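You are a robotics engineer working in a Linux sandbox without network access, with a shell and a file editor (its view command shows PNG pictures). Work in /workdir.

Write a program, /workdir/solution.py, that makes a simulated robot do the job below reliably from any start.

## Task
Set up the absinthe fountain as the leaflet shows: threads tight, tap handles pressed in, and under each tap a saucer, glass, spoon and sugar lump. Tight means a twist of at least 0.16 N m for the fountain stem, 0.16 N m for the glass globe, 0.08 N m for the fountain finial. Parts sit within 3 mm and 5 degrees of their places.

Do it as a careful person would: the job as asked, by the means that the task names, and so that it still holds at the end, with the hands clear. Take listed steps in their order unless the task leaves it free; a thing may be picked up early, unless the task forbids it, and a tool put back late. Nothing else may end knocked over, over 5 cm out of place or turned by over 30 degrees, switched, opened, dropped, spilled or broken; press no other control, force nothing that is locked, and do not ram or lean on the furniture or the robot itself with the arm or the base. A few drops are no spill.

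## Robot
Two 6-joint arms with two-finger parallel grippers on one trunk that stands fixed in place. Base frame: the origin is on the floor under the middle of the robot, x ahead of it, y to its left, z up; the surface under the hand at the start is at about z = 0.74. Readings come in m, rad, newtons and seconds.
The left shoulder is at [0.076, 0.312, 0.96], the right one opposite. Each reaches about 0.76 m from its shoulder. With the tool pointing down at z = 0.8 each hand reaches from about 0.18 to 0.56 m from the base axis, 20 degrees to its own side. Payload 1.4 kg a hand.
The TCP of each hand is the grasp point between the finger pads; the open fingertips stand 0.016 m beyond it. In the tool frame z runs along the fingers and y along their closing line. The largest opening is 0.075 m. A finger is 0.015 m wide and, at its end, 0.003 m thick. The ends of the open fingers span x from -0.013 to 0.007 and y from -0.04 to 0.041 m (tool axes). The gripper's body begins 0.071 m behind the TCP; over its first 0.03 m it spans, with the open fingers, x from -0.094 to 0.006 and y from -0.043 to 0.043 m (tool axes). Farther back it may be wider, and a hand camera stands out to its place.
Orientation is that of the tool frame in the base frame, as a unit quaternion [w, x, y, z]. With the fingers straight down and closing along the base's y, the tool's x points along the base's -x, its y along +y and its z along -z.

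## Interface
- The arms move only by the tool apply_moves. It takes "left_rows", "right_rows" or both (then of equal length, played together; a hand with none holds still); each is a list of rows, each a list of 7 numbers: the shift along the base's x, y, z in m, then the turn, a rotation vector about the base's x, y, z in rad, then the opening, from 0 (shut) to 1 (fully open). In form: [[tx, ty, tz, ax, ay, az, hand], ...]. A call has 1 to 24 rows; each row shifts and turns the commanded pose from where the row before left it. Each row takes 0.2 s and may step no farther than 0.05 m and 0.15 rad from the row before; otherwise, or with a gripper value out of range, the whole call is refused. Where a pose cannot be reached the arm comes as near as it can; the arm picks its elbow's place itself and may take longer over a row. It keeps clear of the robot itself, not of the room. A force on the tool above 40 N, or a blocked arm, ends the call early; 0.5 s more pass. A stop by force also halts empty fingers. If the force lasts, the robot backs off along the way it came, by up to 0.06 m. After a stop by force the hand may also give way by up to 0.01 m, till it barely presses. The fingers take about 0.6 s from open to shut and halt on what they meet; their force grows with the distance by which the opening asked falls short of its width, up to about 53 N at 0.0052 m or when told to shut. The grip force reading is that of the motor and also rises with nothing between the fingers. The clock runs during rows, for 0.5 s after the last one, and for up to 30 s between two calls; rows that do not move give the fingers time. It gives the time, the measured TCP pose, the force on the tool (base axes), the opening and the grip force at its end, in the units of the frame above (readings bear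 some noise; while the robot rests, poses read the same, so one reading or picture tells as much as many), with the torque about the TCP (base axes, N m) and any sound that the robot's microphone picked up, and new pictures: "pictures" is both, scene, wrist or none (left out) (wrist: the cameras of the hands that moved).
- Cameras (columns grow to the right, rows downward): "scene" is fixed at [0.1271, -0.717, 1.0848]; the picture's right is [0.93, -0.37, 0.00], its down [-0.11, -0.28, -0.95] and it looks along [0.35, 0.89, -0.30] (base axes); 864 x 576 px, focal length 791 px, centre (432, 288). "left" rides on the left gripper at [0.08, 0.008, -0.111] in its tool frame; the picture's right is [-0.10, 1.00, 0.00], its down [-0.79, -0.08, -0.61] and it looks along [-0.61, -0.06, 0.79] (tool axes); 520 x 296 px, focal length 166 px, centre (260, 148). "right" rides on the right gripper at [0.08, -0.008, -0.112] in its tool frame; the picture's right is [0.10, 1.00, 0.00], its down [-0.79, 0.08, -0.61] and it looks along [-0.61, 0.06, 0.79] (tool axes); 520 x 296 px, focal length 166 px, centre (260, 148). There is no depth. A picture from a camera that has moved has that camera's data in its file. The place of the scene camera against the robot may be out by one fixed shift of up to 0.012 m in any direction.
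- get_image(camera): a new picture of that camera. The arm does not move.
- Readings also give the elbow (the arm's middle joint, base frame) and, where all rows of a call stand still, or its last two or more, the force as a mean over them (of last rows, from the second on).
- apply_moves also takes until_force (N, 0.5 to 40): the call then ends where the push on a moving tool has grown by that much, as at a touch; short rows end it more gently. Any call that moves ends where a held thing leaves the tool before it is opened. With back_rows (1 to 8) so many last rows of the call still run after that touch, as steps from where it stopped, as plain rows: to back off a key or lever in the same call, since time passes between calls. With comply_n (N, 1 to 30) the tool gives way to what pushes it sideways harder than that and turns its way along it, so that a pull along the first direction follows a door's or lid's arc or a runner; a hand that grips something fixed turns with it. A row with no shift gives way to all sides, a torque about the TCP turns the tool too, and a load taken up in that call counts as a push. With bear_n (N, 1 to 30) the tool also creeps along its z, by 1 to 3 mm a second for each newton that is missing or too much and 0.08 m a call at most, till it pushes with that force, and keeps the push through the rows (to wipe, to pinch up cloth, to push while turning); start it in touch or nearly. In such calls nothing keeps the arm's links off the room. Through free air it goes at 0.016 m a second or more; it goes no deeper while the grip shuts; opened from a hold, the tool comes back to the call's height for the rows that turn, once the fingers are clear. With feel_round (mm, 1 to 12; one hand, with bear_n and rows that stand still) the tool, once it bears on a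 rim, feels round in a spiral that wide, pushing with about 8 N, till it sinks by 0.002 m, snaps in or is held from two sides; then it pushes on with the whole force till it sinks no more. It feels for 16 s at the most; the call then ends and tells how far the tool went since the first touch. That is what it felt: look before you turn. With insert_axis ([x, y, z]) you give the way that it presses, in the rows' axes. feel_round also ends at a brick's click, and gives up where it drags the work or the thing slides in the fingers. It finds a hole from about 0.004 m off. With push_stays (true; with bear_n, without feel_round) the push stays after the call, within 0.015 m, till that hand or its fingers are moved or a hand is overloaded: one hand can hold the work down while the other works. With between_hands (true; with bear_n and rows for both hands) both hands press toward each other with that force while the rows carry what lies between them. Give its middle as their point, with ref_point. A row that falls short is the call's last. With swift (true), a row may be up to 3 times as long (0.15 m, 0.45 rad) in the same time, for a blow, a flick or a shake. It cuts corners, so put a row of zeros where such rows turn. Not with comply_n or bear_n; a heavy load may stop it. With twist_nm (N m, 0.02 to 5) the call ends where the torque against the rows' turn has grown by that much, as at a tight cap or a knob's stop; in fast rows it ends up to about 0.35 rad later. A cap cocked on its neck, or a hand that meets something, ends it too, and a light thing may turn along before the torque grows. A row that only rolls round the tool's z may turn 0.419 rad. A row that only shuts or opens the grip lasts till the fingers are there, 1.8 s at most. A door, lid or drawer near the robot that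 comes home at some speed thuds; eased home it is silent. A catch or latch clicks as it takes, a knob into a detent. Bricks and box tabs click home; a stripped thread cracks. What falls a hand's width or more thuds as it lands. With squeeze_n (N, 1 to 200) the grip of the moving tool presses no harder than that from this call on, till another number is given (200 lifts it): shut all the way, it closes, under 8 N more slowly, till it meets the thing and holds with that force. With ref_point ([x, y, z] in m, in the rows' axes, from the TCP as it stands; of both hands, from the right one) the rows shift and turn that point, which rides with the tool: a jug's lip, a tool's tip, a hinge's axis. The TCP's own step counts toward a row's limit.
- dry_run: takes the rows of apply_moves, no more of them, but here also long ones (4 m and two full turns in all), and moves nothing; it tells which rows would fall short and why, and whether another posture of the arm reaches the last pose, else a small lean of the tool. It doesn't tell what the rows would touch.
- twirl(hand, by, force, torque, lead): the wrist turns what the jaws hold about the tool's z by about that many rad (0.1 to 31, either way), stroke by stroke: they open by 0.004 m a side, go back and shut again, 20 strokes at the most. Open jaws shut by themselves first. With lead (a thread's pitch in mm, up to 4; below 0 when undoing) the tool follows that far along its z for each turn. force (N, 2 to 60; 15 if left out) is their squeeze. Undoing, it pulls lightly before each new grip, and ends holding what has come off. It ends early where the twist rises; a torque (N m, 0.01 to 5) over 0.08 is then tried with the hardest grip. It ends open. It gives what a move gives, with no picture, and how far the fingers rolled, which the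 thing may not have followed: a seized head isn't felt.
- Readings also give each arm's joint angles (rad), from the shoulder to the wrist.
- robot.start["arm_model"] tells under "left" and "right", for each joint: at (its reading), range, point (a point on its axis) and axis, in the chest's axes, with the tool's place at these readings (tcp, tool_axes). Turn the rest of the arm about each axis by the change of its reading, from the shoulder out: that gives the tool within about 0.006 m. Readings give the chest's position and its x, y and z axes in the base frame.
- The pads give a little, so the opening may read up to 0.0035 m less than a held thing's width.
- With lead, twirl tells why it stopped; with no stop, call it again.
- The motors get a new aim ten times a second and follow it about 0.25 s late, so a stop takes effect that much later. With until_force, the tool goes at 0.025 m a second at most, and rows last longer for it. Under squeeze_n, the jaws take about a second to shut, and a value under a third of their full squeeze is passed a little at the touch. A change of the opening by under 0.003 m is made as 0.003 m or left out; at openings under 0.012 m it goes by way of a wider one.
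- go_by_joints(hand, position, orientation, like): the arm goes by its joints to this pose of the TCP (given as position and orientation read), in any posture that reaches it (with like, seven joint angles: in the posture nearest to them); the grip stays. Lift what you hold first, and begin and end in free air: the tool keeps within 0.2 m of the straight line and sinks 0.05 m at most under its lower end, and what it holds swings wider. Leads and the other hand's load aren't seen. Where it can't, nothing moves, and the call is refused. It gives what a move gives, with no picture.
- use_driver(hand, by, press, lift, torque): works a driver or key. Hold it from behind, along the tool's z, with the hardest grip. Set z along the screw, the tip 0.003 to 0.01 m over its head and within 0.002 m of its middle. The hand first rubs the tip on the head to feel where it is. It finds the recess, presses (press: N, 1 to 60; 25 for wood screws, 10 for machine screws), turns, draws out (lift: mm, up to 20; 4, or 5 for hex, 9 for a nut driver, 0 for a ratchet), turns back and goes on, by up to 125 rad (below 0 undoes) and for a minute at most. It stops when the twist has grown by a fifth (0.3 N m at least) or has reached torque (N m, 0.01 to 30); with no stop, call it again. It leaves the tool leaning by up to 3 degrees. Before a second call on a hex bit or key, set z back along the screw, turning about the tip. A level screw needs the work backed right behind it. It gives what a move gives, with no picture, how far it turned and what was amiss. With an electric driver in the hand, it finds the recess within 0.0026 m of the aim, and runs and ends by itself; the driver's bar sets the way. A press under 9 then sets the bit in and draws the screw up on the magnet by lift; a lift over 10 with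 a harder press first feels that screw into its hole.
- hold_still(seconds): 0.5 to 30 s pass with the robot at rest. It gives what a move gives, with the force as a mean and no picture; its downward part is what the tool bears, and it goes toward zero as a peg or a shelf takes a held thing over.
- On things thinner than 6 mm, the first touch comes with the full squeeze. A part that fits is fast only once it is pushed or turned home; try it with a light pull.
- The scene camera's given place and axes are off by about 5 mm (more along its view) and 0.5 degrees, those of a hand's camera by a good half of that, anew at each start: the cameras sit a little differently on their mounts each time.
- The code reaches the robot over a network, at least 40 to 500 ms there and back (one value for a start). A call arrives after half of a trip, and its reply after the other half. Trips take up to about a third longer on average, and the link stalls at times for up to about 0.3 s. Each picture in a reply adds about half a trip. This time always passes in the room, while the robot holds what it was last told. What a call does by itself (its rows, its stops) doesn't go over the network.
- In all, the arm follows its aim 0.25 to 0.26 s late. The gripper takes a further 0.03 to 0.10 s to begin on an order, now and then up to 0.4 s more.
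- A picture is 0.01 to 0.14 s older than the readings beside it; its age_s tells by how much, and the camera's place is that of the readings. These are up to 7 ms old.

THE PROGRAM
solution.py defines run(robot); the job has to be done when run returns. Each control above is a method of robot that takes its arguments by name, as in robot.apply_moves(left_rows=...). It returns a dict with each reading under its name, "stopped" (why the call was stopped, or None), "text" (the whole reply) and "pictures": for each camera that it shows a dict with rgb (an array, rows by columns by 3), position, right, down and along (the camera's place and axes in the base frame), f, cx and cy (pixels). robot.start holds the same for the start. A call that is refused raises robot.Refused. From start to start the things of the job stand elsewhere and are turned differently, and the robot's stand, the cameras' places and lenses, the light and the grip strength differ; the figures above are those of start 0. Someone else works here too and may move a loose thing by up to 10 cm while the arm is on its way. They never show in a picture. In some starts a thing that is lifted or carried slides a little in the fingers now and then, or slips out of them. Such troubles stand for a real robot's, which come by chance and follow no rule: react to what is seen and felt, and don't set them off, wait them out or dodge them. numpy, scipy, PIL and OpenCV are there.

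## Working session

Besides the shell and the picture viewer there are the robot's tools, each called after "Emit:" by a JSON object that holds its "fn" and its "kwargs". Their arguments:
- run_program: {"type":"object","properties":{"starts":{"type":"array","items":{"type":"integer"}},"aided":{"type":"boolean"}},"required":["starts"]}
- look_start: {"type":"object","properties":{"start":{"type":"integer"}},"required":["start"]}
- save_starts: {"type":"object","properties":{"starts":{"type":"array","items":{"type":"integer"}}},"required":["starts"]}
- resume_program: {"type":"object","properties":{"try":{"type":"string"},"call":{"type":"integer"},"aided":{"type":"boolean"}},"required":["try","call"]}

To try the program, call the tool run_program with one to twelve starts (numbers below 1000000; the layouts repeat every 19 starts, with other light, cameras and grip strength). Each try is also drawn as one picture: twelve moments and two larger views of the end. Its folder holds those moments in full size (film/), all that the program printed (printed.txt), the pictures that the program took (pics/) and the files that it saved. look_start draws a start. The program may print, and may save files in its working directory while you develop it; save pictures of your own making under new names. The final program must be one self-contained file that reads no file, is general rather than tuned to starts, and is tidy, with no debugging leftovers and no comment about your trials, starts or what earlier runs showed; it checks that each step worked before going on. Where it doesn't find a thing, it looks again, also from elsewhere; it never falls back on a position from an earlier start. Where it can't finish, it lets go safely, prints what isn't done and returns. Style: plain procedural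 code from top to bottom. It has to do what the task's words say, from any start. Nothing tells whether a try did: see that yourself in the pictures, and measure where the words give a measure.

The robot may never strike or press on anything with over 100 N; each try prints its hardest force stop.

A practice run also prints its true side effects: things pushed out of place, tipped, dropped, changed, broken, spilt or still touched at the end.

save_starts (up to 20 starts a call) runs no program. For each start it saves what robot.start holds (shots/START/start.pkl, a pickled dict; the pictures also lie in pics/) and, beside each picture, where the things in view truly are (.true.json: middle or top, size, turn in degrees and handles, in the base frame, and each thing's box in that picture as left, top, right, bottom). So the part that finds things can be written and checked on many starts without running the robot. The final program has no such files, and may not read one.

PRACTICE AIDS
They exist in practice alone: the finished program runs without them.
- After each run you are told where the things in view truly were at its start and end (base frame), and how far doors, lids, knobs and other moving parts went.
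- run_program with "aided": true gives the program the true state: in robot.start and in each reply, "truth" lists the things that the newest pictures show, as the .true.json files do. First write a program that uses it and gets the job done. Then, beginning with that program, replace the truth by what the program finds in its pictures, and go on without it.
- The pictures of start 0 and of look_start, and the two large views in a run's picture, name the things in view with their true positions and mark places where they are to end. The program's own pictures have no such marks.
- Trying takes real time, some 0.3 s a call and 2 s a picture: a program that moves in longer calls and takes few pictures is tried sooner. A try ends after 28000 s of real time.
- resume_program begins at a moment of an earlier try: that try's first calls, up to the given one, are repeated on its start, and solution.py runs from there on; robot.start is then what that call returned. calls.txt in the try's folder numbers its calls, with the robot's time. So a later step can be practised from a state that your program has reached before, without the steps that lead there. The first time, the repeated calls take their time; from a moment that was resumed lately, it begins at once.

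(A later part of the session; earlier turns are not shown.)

```bash
cd /workdir; sed -n 170,184p src/arm.py; cat src/handle.py
```

```text
def settle(hand, goal, point=np.zeros(3), tolerance=0.0008, tries=7):
    """Brings a point that rides on the tool precisely to where it is at the goal's true joint angles; gives up if something is in the way."""
    for turn in range(tries):
        q = joints(hand)
        miss, step = carry(fk(hand, goal), point) - carry(fk(hand, q), point), (goal - q) * (np.abs(goal - q) > 0.012)
        if norm(miss) < tolerance * (1 + turn / 10) and np.abs(step).max() < 0.025:
            break
        if held_back(hand, point) @ unit(miss) > 0.011:
            log("  settle blocked", miss * 1000, held_back(hand, point) * 1000, felt(hand))  # dev
            follow(hand, q, 0.25)
            return False
        nudge(hand, goal, point, step)
    S.sag[hand] = S.sag[hand] + aimed(hand) - motor_aim(hand, goal)
    return True
SQUEEZE = {"stem": 60, "bar": 40, "washer": 6, "globe": 35, "glass": 40, "sugar": 6}
TWIST_GRIP = {"stem": 1.4, "globe": 0.47, "finial": 1.0}


def joints_for(hand, T):
    q, reach = solve(hand, T)
    if np.min(reach) < -0.03:
        raise Trouble(f"a pose is out of the {hand} arm's reach")
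    return q


def set_fingers(hand, opening, **options):
    send(hand, [aimed(hand)] * 3, opening, **options)


def reach_round(thing, hand, grip, way, from_afar=True):
    """Brings the open fingers round a thing, looking at it anew on the way there."""
    park(other(hand))
    thing.pose, S.gap[hand], views = way.place, grip.opening, []
    back = -(way.place @ grip.frame)[:3, 2]
    shifts = way.empty[-1] + np.array([0.05 * (back + up()), 0.07 * up(), 0.07 * back, 0.03 * (back + up())])
    q, reach = solve(hand, shifted(way.place @ grip.frame, shifts))
    for shift in [*shifts[(reach > 0) & (clearance(hand, q) > 0.02) & from_afar][:1], way.empty[-1]]:
        travel(hand, joints_for(hand, shifted(thing.pose @ grip.frame, shift)))
        views.append(look(hand))
        if len(views) == 1:
            watch()
        check_place(thing, views)
        if norm(carry(thing.pose, grip.contact) - carry(way.place, grip.contact)) > 0.008 or difference(thing.shape, way.place, thing.pose)[1] > 0.12:
            raise Trouble(f"the {thing.name} lies otherwise than was thought")
    settle(hand, joints_for(hand, shifted(thing.pose @ grip.frame, way.empty[-1])), tolerance=0.0015)
    follow(hand, joints_for(hand, shifted(thing.pose @ grip.frame, np.r_[way.empty[::-1], [np.zeros(3)]])), 0.3)
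    settle(hand, joints_for(hand, thing.pose @ grip.frame), tolerance=0.0015)
    check_place(thing, views + [snap(hand)], 0.002)
    settle(hand, joints_for(hand, thing.pose @ grip.frame))


def has_hold(hand, width):
    return max(0.9 * width - 0.005, 0.4 * width) < gap(hand) < 1.1 * width + 0.004


def withdraw(hand, opening, shifts):
    """Opens the fingers and draws them straight away."""
    T = tool(hand)
    set_fingers(hand, opening)
    follow(hand, solve(hand, shifted(T, shifts))[0], 0.3)


def pick(thing, move):
    hand, grip = move.hand, move.grip
    reach_round(thing, hand, grip, move.start)
    set_fingers(hand, 0, squeeze_n=SQUEEZE.get(thing.kind, 30))
    log("  shut, expected %.1f" % (grip.width * 1000), felt(hand))  # dev
    if not has_hold(hand, grip.width):
        withdraw(hand, grip.opening, move.start.empty)
        lose(thing, "was not between the fingers")
    T, grip.width = tool(hand), gap(hand)
    thing.in_hand = inv(T) @ thing.pose
    thing.in_hand[1, 3] -= carry(thing.in_hand, grip.contact)[1]
    thing.hand, thing.grip, thing.planned, thing.parent, thing.done, S.held[hand] = hand, grip, move.end, None, False, thing
    follow(hand, solve(hand, shifted(T, move.start.loaded))[0], 0.3)
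    check_hold(thing, [look(hand)])


def over(thing, place, heights):
    """Joint angles that hold a thing at heights over a place."""
    return joints_for(thing.hand, shifted(place, np.multiply.outer(heights, up())) @ inv(thing.in_hand))


def height_over(thing, place):
    return (world_pose(thing)[:3, 3] - place[:3, 3]) @ up()


def lower(thing, place, height, tolerance=0.0008):
    """Brings a held thing's foot straight up or down, and then precisely, to a height over a place; tells whether it met nothing."""
    follow(thing.hand, over(thing, place, np.linspace(height_over(thing, place), height, 5)[1:]), 0.25)
    return settle(thing.hand, over(thing, place, height), thing.in_hand[:3, 3], tolerance)


def lift_off(thing, place, height, why):
    follow(thing.hand, over(thing, place, np.linspace(height_over(thing, place), height, 8)[1:]), 0.25)
    raise Trouble(f"the {thing.name} {why}")


def creep(thing, place, bottom):
    """Lowers a held thing in short, corrected steps till it is down at a height over a place or rests on something.

    It gives how far aside its foot was at the last free step.
    """
    top = height_over(thing, place)
    heights = np.linspace(top, bottom - 0.003, max(int((top - bottom) / 0.0017), 0) + 4)
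    goals, foot = over(thing, place, heights), world_pose(thing)[:3, 3] - place[:3, 3]
    for last, goal, height in zip(goals, goals[1:], heights[1:]):
        free = height_over(thing, place)
        nudge(thing.hand, goal, thing.in_hand[:3, 3], goal - last)
        if height_over(thing, place) < free - 0.001:
            foot = world_pose(thing)[:3, 3] - place[:3, 3]
        if not bottom < height_over(thing, place) < height + 0.0035:
            break
    return horizontal(foot)


def touch_down(thing, place):
    """Feels at what height a held thing meets its place, and centres it there; gives the place at that height.

    The arm gives way at a slant as it hands over a weight, so a heavy thing is set down anew till it lands in the middle.
    """
    creep(thing, place, -0.003)
    log("  crept", (world_pose(thing)[:3, 3] - place[:3, 3]) * 1000, felt(thing.hand))  # dev
    place = shifted(place, min(height_over(thing, place), 0.003) * up())
    q, weight = over(thing, place, 0.0), 9.81 * thing.shape.mass * (thing.shape.mass > 0.1)
    J = jacobian(thing.hand, q, place[:3, 3])[3:]
    slant = J / STIFFNESS @ J[2]
    lead = 0.0012 * horizontal(slant) / slant[2] * (weight > 0)
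    for _ in range(4):
        lower(thing, shifted(place, lead), 0.0012, 0.0006)
        log("  centred", (world_pose(thing)[:3, 3] - place[:3, 3]) * 1000, felt(thing.hand))  # dev
        if weight:
            follow(thing.hand, q, 0.25, weight, carry(place, thing.shape.weight_at))
        miss = horizontal(world_pose(thing)[:3, 3] - place[:3, 3])
        log("  landed", miss * 1000)  # dev
        if norm(miss) < 0.001:
            break
        lead -= 0.6 * miss * (weight > 0)
    return place


def feel_in(thing, place, mouth):
    """Dabs a held thing on the likeliest spots round its place till it sinks past the mouth; gives the place as it was felt, or None."""
    spots = 0.0013 * rng.normal(size=(400, 2)) @ S.table[:3, :2].T
    odds, spot = np.ones(len(spots)), np.zeros(3)
    for _ in range(7):
        aside = spot + creep(thing, shifted(place, spot), mouth - 0.003)
        log("  dab", spot * 1000, aside * 1000, "h %.1f mouth %.1f" % (height_over(thing, place) * 1000, mouth * 1000), felt(thing.hand))  # dev
        if height_over(thing, place) < mouth - 0.0025:
            return shifted(place, (spot + aside * (thing.grip.contact[2] < 0.06)) / 2)
        odds *= 0.15 + 0.85 * ramp(norm(spots - aside, axis=1), 0.0007, 0.0016)
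        spot = spots[((norm(spots - spots[:, None], axis=2) < 0.001) @ odds).argmax()]
        lower(thing, shifted(place, spot), height_over(thing, place) + 0.003)
    return None


def insert(thing, place, mouth):
    """Takes a held thing from just over the mouth down to its place; gives that place as it was felt."""
    felt_place = feel_in(thing, place, mouth)
    for height in [*np.arange(mouth - 0.018, 0.004, -0.025), 0]:
        if felt_place is not None and height_over(thing, place) > height + 0.002:
            follow(thing.hand, over(thing, felt_place, np.linspace(height_over(thing, place), height, 4)[1:]), 0.25)
            log("  at %.1f" % (height * 1000), (world_pose(thing)[:3, 3] - place[:3, 3]) * 1000, felt(thing.hand))  # dev
            if height_over(thing, place) > height + 0.005:
                felt_place = feel_in(thing, felt_place, height_over(thing, place))
    if felt_place is None:
        lift_off(thing, place, mouth + 0.012, "did not go in")
    return felt_place


def release(thing, place, way):
    """Leaves a held thing at its place; the weight of a heavy one is handed over before the fingers open."""
    hand, q = thing.hand, over(thing, place, 0.0)
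    let_go(thing)
    if thing.shape.mass > 0.1:
        follow(hand, q, 0.25)
        log("  handed", (carry(tool(hand), thing.in_hand[:3, 3]) - place[:3, 3]) * 1000, felt(hand))  # dev
    thing.pose = place
    withdraw(hand, thing.grip.opening, way.empty)


def has_slid(thing, way, leeway=1.0):
    """Whether a held thing sits otherwise in the fingers than it did when its way was planned."""
    shift, turn = difference(thing.shape, way.in_hand, thing.in_hand)
    return shift > 0.008 * leeway or turn > 0.12 * leeway


def approach(thing, where):
    """How a held thing gets from here to a site, with a clear path to the top of its way down; or None."""
    park(other(thing.hand))
    way = landing(thing, where)
    if not way and norm(thing.planned.origin - where.origin) < 0.002 and not has_slid(thing, thing.planned, 0.5):
        way = thing.planned
    if way:
        way.path = plan_route(thing.hand, over(thing, way.place, way.loaded[-1] @ up()), 0.027)
    return way if way and way.path is not None else None


def check_carried(thing, way, views):
    check_hold(thing, views)
    if has_slid(thing, way):
        sunk = way.loaded[-1] @ up() - height_over(thing, way.place)
        follow(thing.hand, solve(thing.hand, shifted(tool(thing.hand), np.clip(sunk, 0, 0.03) * up()))[0], 0.3)
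        raise Trouble(f"the {thing.name} moved in the fingers")


def put_down(thing, way):
    hand = thing.hand
    go(hand, way.path, 0.8)
    check_carried(thing, way, [look(hand)])
    watch()
    lower(thing, way.place, 0.0005, 0.0012)
    release(thing, way.place, way)
    thing.pose = shifted(thing.pose, ((way.origin - way.place[:3, 3]) @ up()) * up())
    check_place(thing, [look(hand)], 0.004)


def let_down(hand):
    """Lowers what a hand holds till it rests on something, and lets go of it there."""
    for _ in range(60):
        T = tool(hand)
        if not S.held[hand] or held_back(hand, np.zeros(3))[2] < -0.008:
            break
        send(hand, [motor_aim(hand, solve(hand, shifted(T, -depth * up()))[0]) for depth in (0.004, 0.008, 0.012)])
    if S.held[hand]:
        let_go(S.held[hand])
    withdraw(hand, min(gap(hand) + 0.015, MAX_GAP), np.outer((0.02, 0.04), unit(0.3 * up() - tool(hand)[:3, 2])))


def post_helper(thing, way, point, parent):
    """Brings the other hand's camera to where it sees a point across the view of the working hand; tells whether it could."""
    hand, helper = thing.hand, other(thing.hand)
    T = way.place @ inv(thing.in_hand)
    facing = solve(hand, shifted(T, np.array([np.zeros(3), way.empty[-1]])))[0]
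    own = carry(tool(hand), S.mount[hand][:3, 3]) - point
    goal = viewpoint(helper, point, 0.35, [own, -own], [parent.name], facing=facing)
    if goal is not None:
        travel(helper, goal)
        send(helper, [aimed(helper)])
    return goal is not None


def align(thing, parent, views):
    """Fits a held thing and what it is to go on together, starting from several heights."""
    pairs = [(holding(thing), resting(parent)) for _ in range(3)]
    for (carried, base), lift in zip(pairs, (0, 0.003, -0.003)):
        carried.place = carried.start @ pose(p=lift * EZ)
        fit([carried, base], views)
    carried, base = max(pairs, key=lambda pair: pair[0].support + pair[1].support)
    note("align", thing, carried, views); note("align", parent, base, views)  # dev
    if not borne_out(parent, base):
        lose(family(parent)[-1], "is not where it was")
    thing.in_hand = carried.place
    shift_thing(parent, base.place)


def inspect(thing, views):
    """Fits a thing that has been left on its seat, from more sides if in doubt; gives how far it is off sideways and upward (m), and turned (rad)."""
    parent, seen = thing.parent, True
    for again in (False, True):
        if again:
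            views = views[-3:] + glance(middle(thing), 3, skip=[t.name for t in S.things.values() if t in family(thing) or thing in family(t)])
        placed, base = guess(thing.shape, thing.pose, doubt(thing.pose, 0.003, 0.003, 0.04, 0.08, up()), [thing.name]), resting(parent, 0.001 if parent.parent else 0.003)
        fit([placed, base], views, (0.008, 0.006, 0.004, 0.002, 0.001, 0.0005, 0.0003)[2 * seen:])
        note("inspect", thing, placed, views); note("inspect", parent, base, views)  # dev
        seen, place = int(placed.counts.max(initial=0) >= 15 and borne_out(thing, placed)), parent.pose @ inv(base.place) @ placed.place
        off, turned = place[:3, 3] - (parent.pose @ thing.seat)[:3, 3], difference(thing.shape, parent.pose @ thing.seat, place)[1]
        log("  off", off * 1000, "%.1f deg" % (turned * 57.3))  # dev
        if seen and norm(off) < 0.0018 and turned < 0.04 and (thing.kind != "glass" or len(views) > 2):
            break
    if not seen:
        if borne_out(parent, base) or not parent.parent:
            thing.parent, thing.done = None, False
        lose(family(thing)[-1], "is not where it was put")
    shift_thing(thing, place)
    return horizontal(off), off @ up(), turned


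def press(thing, place):
    """Pushes a held thing home, harder each time till it snaps in; the push is taken off again within the same move."""
    hand, q = thing.hand, over(thing, place, 0.0)
    for force in FITTINGS[thing.kind].push * np.array([0.6, 0.72, 0.85, 1]):
        send(hand, [motor_aim(hand, q, share * force, place[:3, 3]) for share in np.interp(np.arange(1, 25), [0, 10, 15, 24], [0, 1, 1, 0.05])])
        log("  press", force, (world_pose(thing)[:3, 3] - place[:3, 3]) * 1000, felt(hand))  # dev
        if "snap" in S.now["text"] or "click" in S.now["text"]:
            break


def start_thread(thing, place, mouth):
    """Turns a held part onto its thread under a light push, and makes sure that a pull no longer lifts it; gives where it then stands."""
    hand, foot = thing.hand, place[:3, 3]
    places = place @ pose(axis_turn(2, -np.linspace(0, FITTINGS[thing.kind].start, 9)))
    q = joints_for(hand, places @ inv(thing.in_hand))
    follow(hand, q, 0.3, 5 + 9.81 * thing.shape.mass, foot)
    low = height_over(thing, place)
    log("  turned", (world_pose(thing)[:3, 3] - place[:3, 3]) * 1000, felt(hand))  # dev
    follow(hand, q[-1], 0.25, -3.5, foot)
    log("  pulled", (world_pose(thing)[:3, 3] - place[:3, 3]) * 1000, felt(hand))  # dev
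    if height_over(thing, place) > low + 0.003:
        lift_off(thing, places[-1], mouth + 0.012, "did not catch its thread")
    return places


def twist_on(thing, hand):
    """The twist with which a thing resists a clockwise turn; a high one is the mean of three readings."""
    twists = []
    while len(twists) < (3 if sum(twists) > 0.07 else 1):
        if twists:
            send(hand, [aimed(hand)])
        twists.append((S.now[hand + "_moment"] + np.cross(tool(hand)[:3, 3] - thing.pose[:3, 3], S.now[hand + "_force"])) @ up())
    return np.mean(twists)


def tighten(thing):
    """Screws a started part down, stroke by stroke, till it has twice stood firm against well over the twist that it needs.

    The fingers squeeze so lightly that they slip before the work is moved.
    """
    how, stroke = FITTINGS[thing.kind], turning_grip(thing, FITTINGS[thing.kind].bear)
    hand, grip, twists, firm = stroke.hand, stroke.grip, [], 0
    log("===== tighten", thing.name, hand, "c%.1f" % stroke.cost, grip.contact * 1000, len(stroke.angles), "pitch %.0f" % np.degrees(np.arcsin(-grip.frame[2, 2])))  # dev
    reach_round(thing, hand, grip, stroke)
    seat = thing.parent.pose @ thing.seat
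    for _ in range(int(50 / stroke.angles[-1])):
        slips = (np.array(twists) > 0.12).sum()
        set_fingers(hand, 0, squeeze_n=min(TWIST_GRIP[thing.kind] / grip.width * 1.06 ** min(slips, 8), 60))
        if not has_hold(hand, grip.width):
            break
        sink = np.clip(0.0002 * stroke.angles, 0, max(height_over(thing, seat), 0))
        q = joints_for(hand, thing.pose @ pose(axis_turn(2, -stroke.angles), -np.outer(sink, EZ)) @ grip.frame)
        for first in range(1, len(q), 2):
            last = min(first + 1, len(q) - 1)
            follow(hand, q[first:last + 1], 0.8, how.bear, thing.pose[:3, 3])
            twists.append(twist_on(thing, hand))
            firm += twists[-1] > 1.25 * how.thread + np.clip(np.median(twists), 0, 0.05)
            if firm == 2:
                break
        log("  stroke", " ".join("%.2f" % t for t in twists[-(last + 1) // 2:]), (tool(hand)[:3, 3] - fk(hand, q[last])[:3, 3]) * 1000, felt(hand))  # dev
        follow(hand, q[last], 0.25)
        thing.pose = shifted(thing.pose, -sink[last] * up())
        if thing.kind == "finial":
            shift_thing(thing.parent, shifted(thing.parent.pose, horizontal((tool(hand) - fk(hand, q[last]))[:3, 3])))
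        set_fingers(hand, grip.opening)
        follow(hand, joints_for(hand, thing.pose @ pose(axis_turn(2, -stroke.angles[last::-1])) @ grip.frame), 0.9)
        if firm == 2:
            break
        settle(hand, joints_for(hand, thing.pose @ grip.frame), tolerance=0.0015, tries=2)
    withdraw(hand, grip.opening, stroke.empty)
    if firm < 2:
        raise Trouble(f"the {thing.name} did not come tight")
    return [hand]


def mount(thing, parent, way):
    """Carries a held thing over its seat, lines it up by sight, and leaves it there; gives the hands that can see it."""
    how, hand = FITTINGS[thing.kind], thing.hand
    relative, mouth = inv(parent.pose) @ way.place, way.loaded[-1] @ up() - 0.012
    go(hand, way.path, 0.8)
    hands = [hand] + [other(hand)] * post_helper(thing, way, way.place[:3, 3] + (mouth + 0.004) * up(), parent)
    watch()
    for height in (mouth + 0.004, mouth + 0.0029):
        views = [snap(each) for each in hands]
        if height > mouth + 0.003 or abs(gap(hand) - thing.grip.width) > 0.0006:
            check_carried(thing, way, views)
        align(thing, parent, views)
        place = parent.pose @ relative
        settle(hand, over(thing, place, height_over(thing, place)), thing.in_hand[:3, 3], 0.002)
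        if not lower(thing, place, height, 0.0006) and height_over(thing, place) > height + 0.003:
            lift_off(thing, place, mouth + 0.02, "met something over its seat")
    if how.feels:
        place = insert(thing, place, mouth)
    else:
        place = touch_down(thing, place)
    if how.push:
        place = shifted(place, -how.stop * up())
        press(thing, place)
    if how.start:
        park(other(hand))
        places = start_thread(thing, place, mouth)
        place, way.empty = places[-1], way.empty @ (places[-1] @ inv(place))[:3, :3].T
    release(thing, place, way)
    return hands
```

```bash
cd /workdir; cat src/look.py src/job.py src/seats.py
```

```text
LEAST_SUPPORT = {"glass": 0.155, "globe": 0.155, "guard": 0.18, "saucer": 0.2, "spoon": 0.18}


def look(hand):
    send(hand, [aimed(hand)])
    return snap(hand)


def viewpoint(hand, point, rise, shun=(), skip=(), near=0.12, facing=(), count=6000):
    """Joint angles at which a hand's camera has a clear, near view of a point, or None.

    It looks down by about the angle of rise and across the shunned directions, and keeps off the other arm at the joint angles it faces.
    """
    bearing = np.arctan2(point[1] - 0.3 * SIDE[hand], point[0] - 0.06)
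    R = aim(bearing + rng.uniform(-1.5, 1.5, count), rng.uniform(-0.4, 1.9, count), rng.normal(size=count) * 0.6)
    ray = unit(np.c_[rng.uniform(-0.9, 0.9, count), rng.uniform(-0.55, 0, count), np.ones(count)]) * near * 4 ** rng.uniform(size=(count, 1))
    T = pose(R, point - (R @ carry(S.mount[hand], ray)[..., None])[..., 0])
    q, reach = solve(hand, T)
    eyes = carry(T, S.mount[hand][:3, 3])
    ways = unit(eyes - point)
    cost = np.log(norm(ray, axis=1)) + np.abs(np.arcsin(ways[:, 2]) - rise) + 0.6 * norm(ray[:, :2] / ray[:, 2:] + (0, 0.25), axis=1) + 0.3 * posture_cost(q, reach)
    cost += sum(1.2 * np.maximum(ways @ unit(way), 0) ** 2 for way in shun)
    others = [arm_balls(other(hand), angles, gap(other(hand))) for angles in [joints(other(hand)), *facing]]
    skip = (*skip, *[thing.name for thing in S.held.values() if thing])
    order = np.nonzero(reach > 0.02)[0]
    for some in np.array_split(order[np.argsort(cost[order])], len(order) // 80 + 1):
        line = point + (eyes[some, None] - point) * np.linspace(0.12, 0.9, 16)[:, None]
        some = some[np.minimum(room_for(line, 0.0, skip), room_between(line, 0.0, others[0])) > 0.004] if len(some) else some
        if len(some):
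            balls = arm_balls(hand, q[some], gap(hand))
            clear = (clearance(hand, q[some]) > 0.025) & (np.min([room_between(balls, RADII, arm) for arm in others], 0) > 0.04)
            if clear.any():
                return q[some[clear][0]]
    return None


def resting(thing, shift=0.003):
    """The guess that a thing rests where it was last seen."""
    tilt, turn = (0.004, 0.03) if thing.parent or thing.kind == "plinth" else (0.01 if thing.pose[:3, 2] @ up() > 0.99 else 0.03, 0.1)
    return guess(thing.shape, thing.pose, doubt(thing.pose, shift, 0.0012, tilt, turn, up()), [thing.name])


def holding(thing, start=None):
    """The guess that a thing is still in the hand, though it may have turned about the closing line and slid between the pads."""
    start = thing.in_hand if start is None else start
    A = np.kron(np.eye(2), start[:3, :3].T)
    A[3:, :3] = np.cross(thing.grip.contact, start[:3, :3]).T
    return guess(thing.shape, start, A @ np.diag(np.square([0.015, 0.03, 0.015, 0.002, 0.001, 0.002])) @ A.T, [thing.name], thing.hand)


def borne_out(thing, result):
    """Whether the newest pictures that show enough of a fitted thing agree with it."""
    shown = result.counts >= 15
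    newest = shown & (result.times > result.times[shown].max(initial=0) - 2)
    return not shown.any() or min(result.support, 1.4 * result.each[newest].max()) > LEAST_SUPPORT.get(thing.kind, 0.22)


def difference(form, a, b):
    """How far apart (m) and how turned (rad) two places of a shape are, leaving out what its symmetry hides."""
    off = inv(a) @ b
    spin, span = np.arctan2(off[1, 0] - off[0, 1], off[0, 0] + off[1, 1]), 2 * np.pi / max(form.folds, 1)
    tilt = np.arccos(np.clip(off[2, 2], -1, 1))
    return norm(carry(off, form.centre) - form.centre), np.hypot(tilt, ((spin + span / 2) % span - span / 2) * (form.folds > 0))


def shift_thing(thing, place):
    """Sets a thing's place, and takes along what is mounted on it."""
    for child in [t for t in S.things.values() if t.parent is thing]:
        shift_thing(child, place @ inv(thing.pose) @ child.pose)
    thing.pose = place


def check_place(thing, views, shift=0.003):
    """Fits a resting thing anew; a finial on its lid is found by the lid."""
    thing = thing.parent if thing.kind == "finial" and thing.parent else thing
    result = fit([resting(thing, shift)], views, (shift + 0.001, shift, 0.002, 0.001, 0.0005, 0.0003))
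    note("place", thing, result, views)  # dev
    if borne_out(thing, result):
        shift_thing(thing, result.place)
    elif not (thing.parent and GLASS in thing.shape.paints):
        lose(family(thing)[-1], "is not where it was")


def hold_scan(thing, views):
    """Likely ways for a thing to sit in the fingers after it has turned and slid, each with how far-fetched it is."""
    contact, down = carry(thing.in_hand, thing.grip.contact), -unit(up() @ tool(thing.hand)[:3, :3] * (1, 0, 1))
    turns = np.linspace(-1.3, 1.3, 2 * int(np.clip(thing.shape.size / 0.0025, 12, 24)) + 1)
    side = np.linspace(-1, 1, 41) * min(0.04, thing.shape.size)
    slides = np.stack(np.meshgrid(side, 0, side, indexing="ij"), -1)[:, 0]
    starts = [turn_about(contact, turn * EY) @ thing.in_hand for turn in turns]
    sums = np.array([sum(edge_scores(view, thing.shape, view.tools[thing.hand] @ start, slides @ view.tools[thing.hand][:3, :3].T, 70)
                         for view in views) for start in starts])
    odd = 0.03 * np.abs(turns)[:, None, None] + 0.3 * norm(slides, axis=-1) + 1.5 * norm(slides - np.maximum(slides @ down, 0)[..., None] * down, axis=-1)
    scores = sums[:, 0] / (sums[:, 1] + 3000) - 0.6 * odd
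    peaks = np.argwhere(scores == ndimage.maximum_filter(scores, 5))
    return [(shifted(starts[k], slides[i, j]), odd[k, i, j]) for k, i, j in peaks[np.argsort(-scores[tuple(peaks.T)])[:6]]]


def check_hold(thing, views):
    """Finds how a thing sits in the hand."""
    grip, contact = thing.grip, carry(thing.in_hand, thing.grip.contact)
    result = fit([holding(thing)], views, (0.005, 0.003, 0.002, 0.001, 0.0005, 0.0003))
    note("hold", thing, result, views)  # dev
    loosened = abs(gap(thing.hand) - grip.width) > 0.0006
    if loosened or result.support < 0.33:
        tries = [(fit([holding(thing, start)], views, (0.003, 0.002, 0.001, 0.0005, 0.0003)), odd) for start, odd in hold_scan(thing, views)]
        merit, best = max(((t.support * min(1, t.counts.sum() / 40) - odd, t) for t, odd in tries), key=lambda pair: pair[0])
        if merit > (1.05 if loosened else 1.25) * result.support + 0.01:
            note("hold again", thing, best, views)  # dev
            result = best
    thing.in_hand, grip.contact, grip.width = result.place, carry(inv(result.place), contact), gap(thing.hand)
    grip.opening = min(max(grip.opening, grip.width + 0.007), MAX_GAP)


def glance(point, count, height=None, skip=()):
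    """New pictures of a point from several sides; the hands keep clear of whatever may stand round it up to a height."""
    views, ways = [], []
    hands = sorted(HANDS, key=lambda hand: (bool(S.held[hand]), abs(point[1] - 0.3 * SIDE[hand])))
    for rise in np.resize([0.8, 1.2, 0.6] if height else [0.4, 0.8], count):
        add_thing("unknown", KEEP_OFF, pose(S.table[:3, :3], point + (height or 0) * up())).absent = not height
        goals = ((hand, viewpoint(hand, point, rise, ways, ["unknown", *skip], 0.18 if height else 0.14)) for hand in hands)
        hand, goal = next(((hand, goal) for hand, goal in goals if goal is not None), (None, None))
        del S.things["unknown"]
        path = hand and plan_route(hand, goal, 0.028)
        if path is not None:
            go(hand, path)
            views.append(look(hand))
            ways.append(views[-1].pose[:3, 3] - point)
    return views


def find_bar(bar):
    """Finds how the tap bar is turned on the stem."""
    views = glance(middle(bar), 3, skip=[t.name for t in S.things.values() if family(t)[-1] is family(bar)[-1]])
    places = bar.pose @ pose(axis_turn(2, rad(np.arange(-90, 90, 2))))
    sums = np.array([sum(edge_scores(view, bar.shape, place, np.zeros((1, 3)), 100)[:, 0] for view in views) + np.zeros(2) for place in places])
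    S.fields.clear()
    shift_thing(bar, places[(sums[:, 0] / (sums[:, 1] + 3000)).argmax()])
    check_place(bar, views, 0.002)


def relocate(thing):
    """Looks for a lost thing round its last place, and then farther and farther off."""
    spot, views = carry(inv(S.table), middle(thing))[:2], []
    members = [t.name for t in S.things.values() if family(t)[-1] is thing]
    for hand in HANDS:
        if not S.held[hand]:
            park(hand)
    for reach in (0.12, 0.25, 1.3)[min(thing.misses // 2, 2):]:
        low, high = np.clip([spot - reach, spot + reach], -TABLE_HALF - 0.02, TABLE_HALF + 0.02)
        xs, ys = (np.linspace(a, b, 2 * int(np.ceil((b - a) / 0.26)) + 1)[1::2] for a, b in zip(low, high))
        for y, x in product(ys, xs):
            views += glance(carry(S.table, np.array([x, y, 0.02])), 4 if reach < 0.2 else 2, min(2 * thing.shape.size, 0.15) - 0.02, members)
        for thorough in (False, True)[:1 + (reach < 0.2)]:
            result = search(thing.kind, views, low, high, members, thorough)
            S.fields.clear()
            result and note("found %.2f" % result.score, thing, result, best_views(views, carry(result.start, thing.shape.centre), 8))  # dev
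            if result and result.score > 1.3 * LEAST_SUPPORT.get(thing.kind, 0.22):
                shift_thing(thing, min(like_places(thing.shape, result.place), key=lambda place: norm(place - thing.pose)))
                thing.lost, thing.absent, thing.misses = False, False, thing.misses + 1
                if "bar" in members[1:]:
                    find_bar(S.things["bar"])
                return
    thing.lost, thing.absent = False, True
STEPS = [("stem", "plinth", at(z=20)), ("bar", "stem", at(z=210)), ("washer", "bar", at(z=18.4)), ("globe", "bar", at(z=21.4)),
         ("handle 1", "bar", at(86, 0, 8.7)), ("handle 2", "bar", at(-86, 0, 8.7)), ("guard", "globe", at(z=20.5)),
         ("finial", "lid", at(z=28)), ("lid", "globe", at(z=132.4)),
         ("saucer 1", "plinth", at(118, 0, 15)), ("saucer 2", "plinth", at(-118, 0, 15)),
         ("glass 1", "saucer 1", at(z=4.5)), ("glass 2", "saucer 2", at(z=4.5)),
         ("spoon 1", "glass 1", at(z=126, turn=(0, 0, 90))), ("spoon 2", "glass 2", at(z=126, turn=(0, 0, 90))),
         ("sugar 1", "spoon 1", at(z=2)), ("sugar 2", "spoon 2", at(z=2))]
STOCK = ["plinth", "leaflet", "saucer 1", "saucer 2", "holder", "bar", "bar stand", "rack", "washer", "washer stand", "lid", "stem", "dish",
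         "finial", "handle 1", "handle 2", "spoon 1", "spoon 2", "globe", "glass 1", "glass 2", "guard", "sugar 1", "sugar 2"]


def take_stock(views):
    """Finds the table and everything on it; what the pictures do not show counts as lost."""
    S.table, S.things = pose(p=TABLE_Z * EZ), {}
    find_table(views)
    for name in STOCK:
        kind, low, high = name.rstrip(" 12"), -TABLE_HALF - 0.02, TABLE_HALF + 0.02
        if kind == "sugar" and not S.things["dish"].lost:
            low, high = carry(inv(S.table), middle(S.things["dish"]))[:2] + np.array([[-0.03], [0.03]])
        result = search(kind, views, low, high)
        thing = add_thing(name, SHAPES[kind], result.place if result else S.table)
        thing.lost = thing.absent = not result or result.score < 0.15
        thing.misses = 4 * thing.lost
        log("  stock", name, "%.2f" % (result.score if result else 0), carry(inv(S.table), middle(thing)) * 1000)  # dev
        if kind in ("plinth", "dish"):
            level_table(views)
    S.fields.clear()
    add_thing("room", SURROUNDINGS, S.table)
    plinth = S.things["plinth"]
    plinth.pose = min(like_places(plinth.shape, plinth.pose), key=lambda place: place[1, 0])


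def aside(thing, goal=None, away=None):
    """Free spots for a thing, the likeliest first: on its way to a goal, or away from a point that is to be cleared."""
    spots = free_spots(thing)
    cost = 4 * norm(spots[:, :3, 3] - middle(thing), axis=1) + 2 * (spots[:, 2, 2] < 0.9) + rng.exponential(0.3, len(spots))
    cost += 10 * (norm(spots[:, :2, 3] - S.things["plinth"].pose[:2, 3], axis=1) < 0.25)
    if goal:
        cost += np.minimum(promise(thing, spots, {hand: hold_costs(hand, thing, goal) for hand in HANDS}), 8)
    if away is not None:
        cost += 10 * (norm(spots[:, :2, 3] - away[:2], axis=1) < 0.22)
    if thing.hand:
        T = spots[:, None] @ like_places(thing.shape, np.eye(4)) @ inv(thing.in_hand)
        low = over_table(thing.hand, T.reshape(-1, 4, 4), np.full(T[..., 0, 0].size, thing.grip.opening)).reshape(T.shape[:2]) < 0
        cost += 20 * ((solve(thing.hand, T)[1] < 0.05) | low).all(1)
    else:
        here = site(thing.shape, thing.pose, count=36)
        cost += np.minimum(promise(thing, spots, {hand: hold_costs(hand, thing, here) for hand in HANDS}), 30)
    return [spot_site(thing, spot) for spot in spots[np.argsort(cost)[:25]]]


def set_aside(thing, goal=None):
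    """Puts a held thing down wherever its grip allows."""
    way = next(filter(None, (approach(thing, spot) for spot in aside(thing, goal))), None)
    if way is None:
        raise Trouble(f"there is no spot to put the {thing.name} down")
    log("===== aside", thing.name, way.place[:3, 3] * 1000)  # dev
    put_down(thing, way)


def blocker_of(thing):
    """The loose part without which the hands get at a thing best, or None."""
    here, gains = site(thing.shape, thing.pose, count=36), {}
    near = [t for t in S.things.values() if t.kind in HOLDS and t is not thing and not t.parent and norm(middle(t) - middle(thing)) < 0.22]
    for each in near:
        each.absent = True
        gains[each.name] = sum(np.exp(-hold_costs(hand, thing, here)[0] / 3).sum() for hand in HANDS) * (1 + middle(each)[2] - middle(thing)[2])
        each.absent = False
    return max(near, key=lambda each: gains[each.name], default=None)


def fetch(thing, goal):
    """Picks a thing up, or first what lies on it or in the way; gives the spot that this is to be carried to, if not to the goal."""
    burden = max((t for t in S.things.values() if thing in family(t)[1:]), key=lambda t: len(family(t)), default=None)
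    move = None if burden else plan_move(thing, goal)
    if move is None:
        blocker = burden or blocker_of(thing)
        moves = (plan_move(blocker, spot, 0) for spot in aside(blocker, away=middle(thing))[:3]) if blocker else ()
        thing, move = blocker, next(filter(None, moves), None)
    if move is None:
        raise Trouble("no grip is within reach")
    log("=====", thing.name, told(move), "final" if move.site is goal else "stop")  # dev
    pick(thing, move)
    return None if move.site is goal else move.site


def check_seat(thing, views, leeway):
    """Makes sure by sight that a thing sits at its place."""
    parent, how = thing.parent, FITTINGS[thing.kind]
    aside_by, above, turned = inspect(thing, views)
    faults = [max(norm(aside_by), 0.9 * norm(aside_by + parent.off) * (not how.feels)) / 0.0022, abs(above) / 0.003, turned / how.turn]
    if not how.thread and max(faults) > leeway:
        thing.parent, thing.done = None, False
        raise Trouble(f"the {thing.name} sits off its place")
    shift_thing(thing, shifted(parent.pose @ thing.seat, aside_by))
    thing.off, thing.done = parent.off + aside_by, True


def advance(thing, parent, seat, plan):
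    """Takes the next step that brings a thing onto its seat."""
    held, how, hands = S.held["left"] or S.held["right"], FITTINGS[thing.kind], []
    if held is None:
        watch()
    for each in list(S.things.values()):
        needed = each is thing or each in family(parent)
        if each.lost or each.absent and needed:
            relocate(each)
        if each.absent and needed:
            raise Impasse(f"the {each.name} cannot be found")
    if thing.parent is None:
        goal = seat_site(thing, parent, seat if how.feels else inv(parent.pose) @ shifted(parent.pose @ seat, -parent.off / 2))
        if held is None:
            plan.stop = fetch(thing, goal)
            return
        way = approach(held, plan.stop or goal) if plan.stop or held is thing else None
        if way is None:
            set_aside(held, goal if held is thing else None)
        elif plan.stop:
            put_down(held, way)
        if thing.hand is None:
            return
        hands = mount(thing, parent, way)
        thing.parent, thing.seat, plan.tight = parent, seat, False
        if not how.thread:
            rest = min(like_places(thing.shape, parent.pose @ seat), key=lambda place: norm(place - thing.pose))
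            thing.pose = shifted(rest, horizontal(thing.pose[:3, 3] - rest[:3, 3]))
    if how.thread and not plan.tight:
        checkpoint(thing.name + "_started")  # dev
        hands, plan.tight = tighten(thing), True
    if thing.kind == "finial":
        thing.done, parent.kind, parent.shape = True, "crowned lid", SHAPES["crowned lid"]
        del S.things[thing.name]
    else:
        check_seat(thing, [look(hand) for hand in hands], 1 + 0.08 * plan.troubles)


def install(name, parent_name, seat):
    thing, parent, plan = S.things[name], S.things[parent_name], Bag(stop=None, tight=False, troubles=0)
    for _ in range(40):
        try:
            advance(thing, parent, seat, plan)
        except Trouble as trouble:
            log("TROUBLE", trouble)  # dev
            plan.troubles += 1
            if plan.troubles > 10:
                raise
        if thing.done:
            checkpoint(name.replace(" ", ""))  # dev
            return
    raise Trouble(f"the {name} could not be brought to its place")


def undone():
    return [step for step in STEPS if step[0] in S.things and not S.things[step[0]].done]


def review():
    """Looks the place settings over once more; a part that has been shifted counts as not done."""
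    for number in "12":
        setting = [S.things[f"{kind} {number}"] for kind in ("saucer", "glass", "spoon", "sugar")]
        views = glance(middle(setting[1]) + 0.03 * up(), 4, skip=[t.name for t in setting])
        for thing in setting:
            try:
                check_seat(thing, views, 1.2)
            except Trouble as trouble:
                log("REVIEW", trouble)  # dev
                thing.done = False
                break


def leave():
    """Puts down what the hands still hold, and takes them clear of the work."""
    for hand in HANDS:
        try:
            if S.held[hand]:
                set_aside(S.held[hand])
        except (Trouble, S.robot.Refused):
            let_down(hand)
    for hand in HANDS:
        try:
            park(hand)
        except (Trouble, S.robot.Refused) as trouble:
            print(f"The {hand} hand is not at rest: {trouble}.")


def run(robot):
    begin(robot)
    try:
        take_stock(survey())
        for _ in range(3):
            while undone():
                install(*undone()[0])
            review()
            if not undone():
                break
    except (Trouble, Impasse, robot.Refused) as trouble:
        print(f"Stopped: {trouble}.")
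    leave()
    missing = [step[0] for step in (undone() if "plinth" in S.things else STEPS)]
    print("Not done: " + ", ".join(missing) + "." if missing else "The fountain is set up.")
def fitting(mouth, stop=0, slack=((0, 0),), thread=0.0, start=0.0, bear=1.0, push=0.0, feels=True, turn=0.06):
    """How a part meets its seat, in mm over it: where it first engages and how far it goes down freely.

    Slack lists tilts (rad) and further heights at which it may be let go. Thread is the twist (N m) that it needs, start the turn (rad)
    after which it stands by itself, and bear the push (N) that keeps the work still while it is turned. Push is the force (N) that presses
    it home, a part that feels has to find a hole or a pin, and turn is how askew (rad) it may sit.
    """
    return Bag(mouth=mouth / 1000, stop=stop / 1000, slack=[(tilt, lift / 1000) for tilt, lift in slack], thread=thread, start=start,
               bear=bear, push=push, feels=feels, turn=turn)


FITTINGS = {
    "stem": fitting(13, 5, thread=0.16, start=1.0),
    "bar": fitting(30, turn=0.04),
    "washer": fitting(11.6, slack=((0, 1), (0, 3), (0, 5))),
    "globe": fitting(8.6, 4, thread=0.16, start=1.0),
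    "handle": fitting(13.7, 4, push=26),
    "guard": fitting(119.5, slack=((0, 5), (0, 8), (0, 11))),
    "finial": fitting(8.6, 4.5, thread=0.08, bear=19),
    "crowned lid": fitting(7.6),
    "saucer": fitting(5, slack=((0, 0), (0, 2)), feels=False),
    "glass": fitting(14, feels=False),
    "spoon": fitting(0, feels=False),
    "sugar": fitting(0, slack=((0, 0), (0.2, 1), (-0.2, 1)), feels=False),
}


def family(thing):
    """A thing and all that it is mounted on."""
    return [thing] + family(thing.parent) if thing else []


def seat_site(thing, parent, seat):
    how = FITTINGS[thing.kind]
    skip = tuple(t.name for t in family(parent) + [t for t in S.things.values() if t.parent is parent and t.kind in ("washer", "guard")])
    return site(thing.shape, shifted(parent.pose @ seat, how.stop * up()), how.mouth - how.stop + 0.012, skip, how.start, how.slack, how.push)
```

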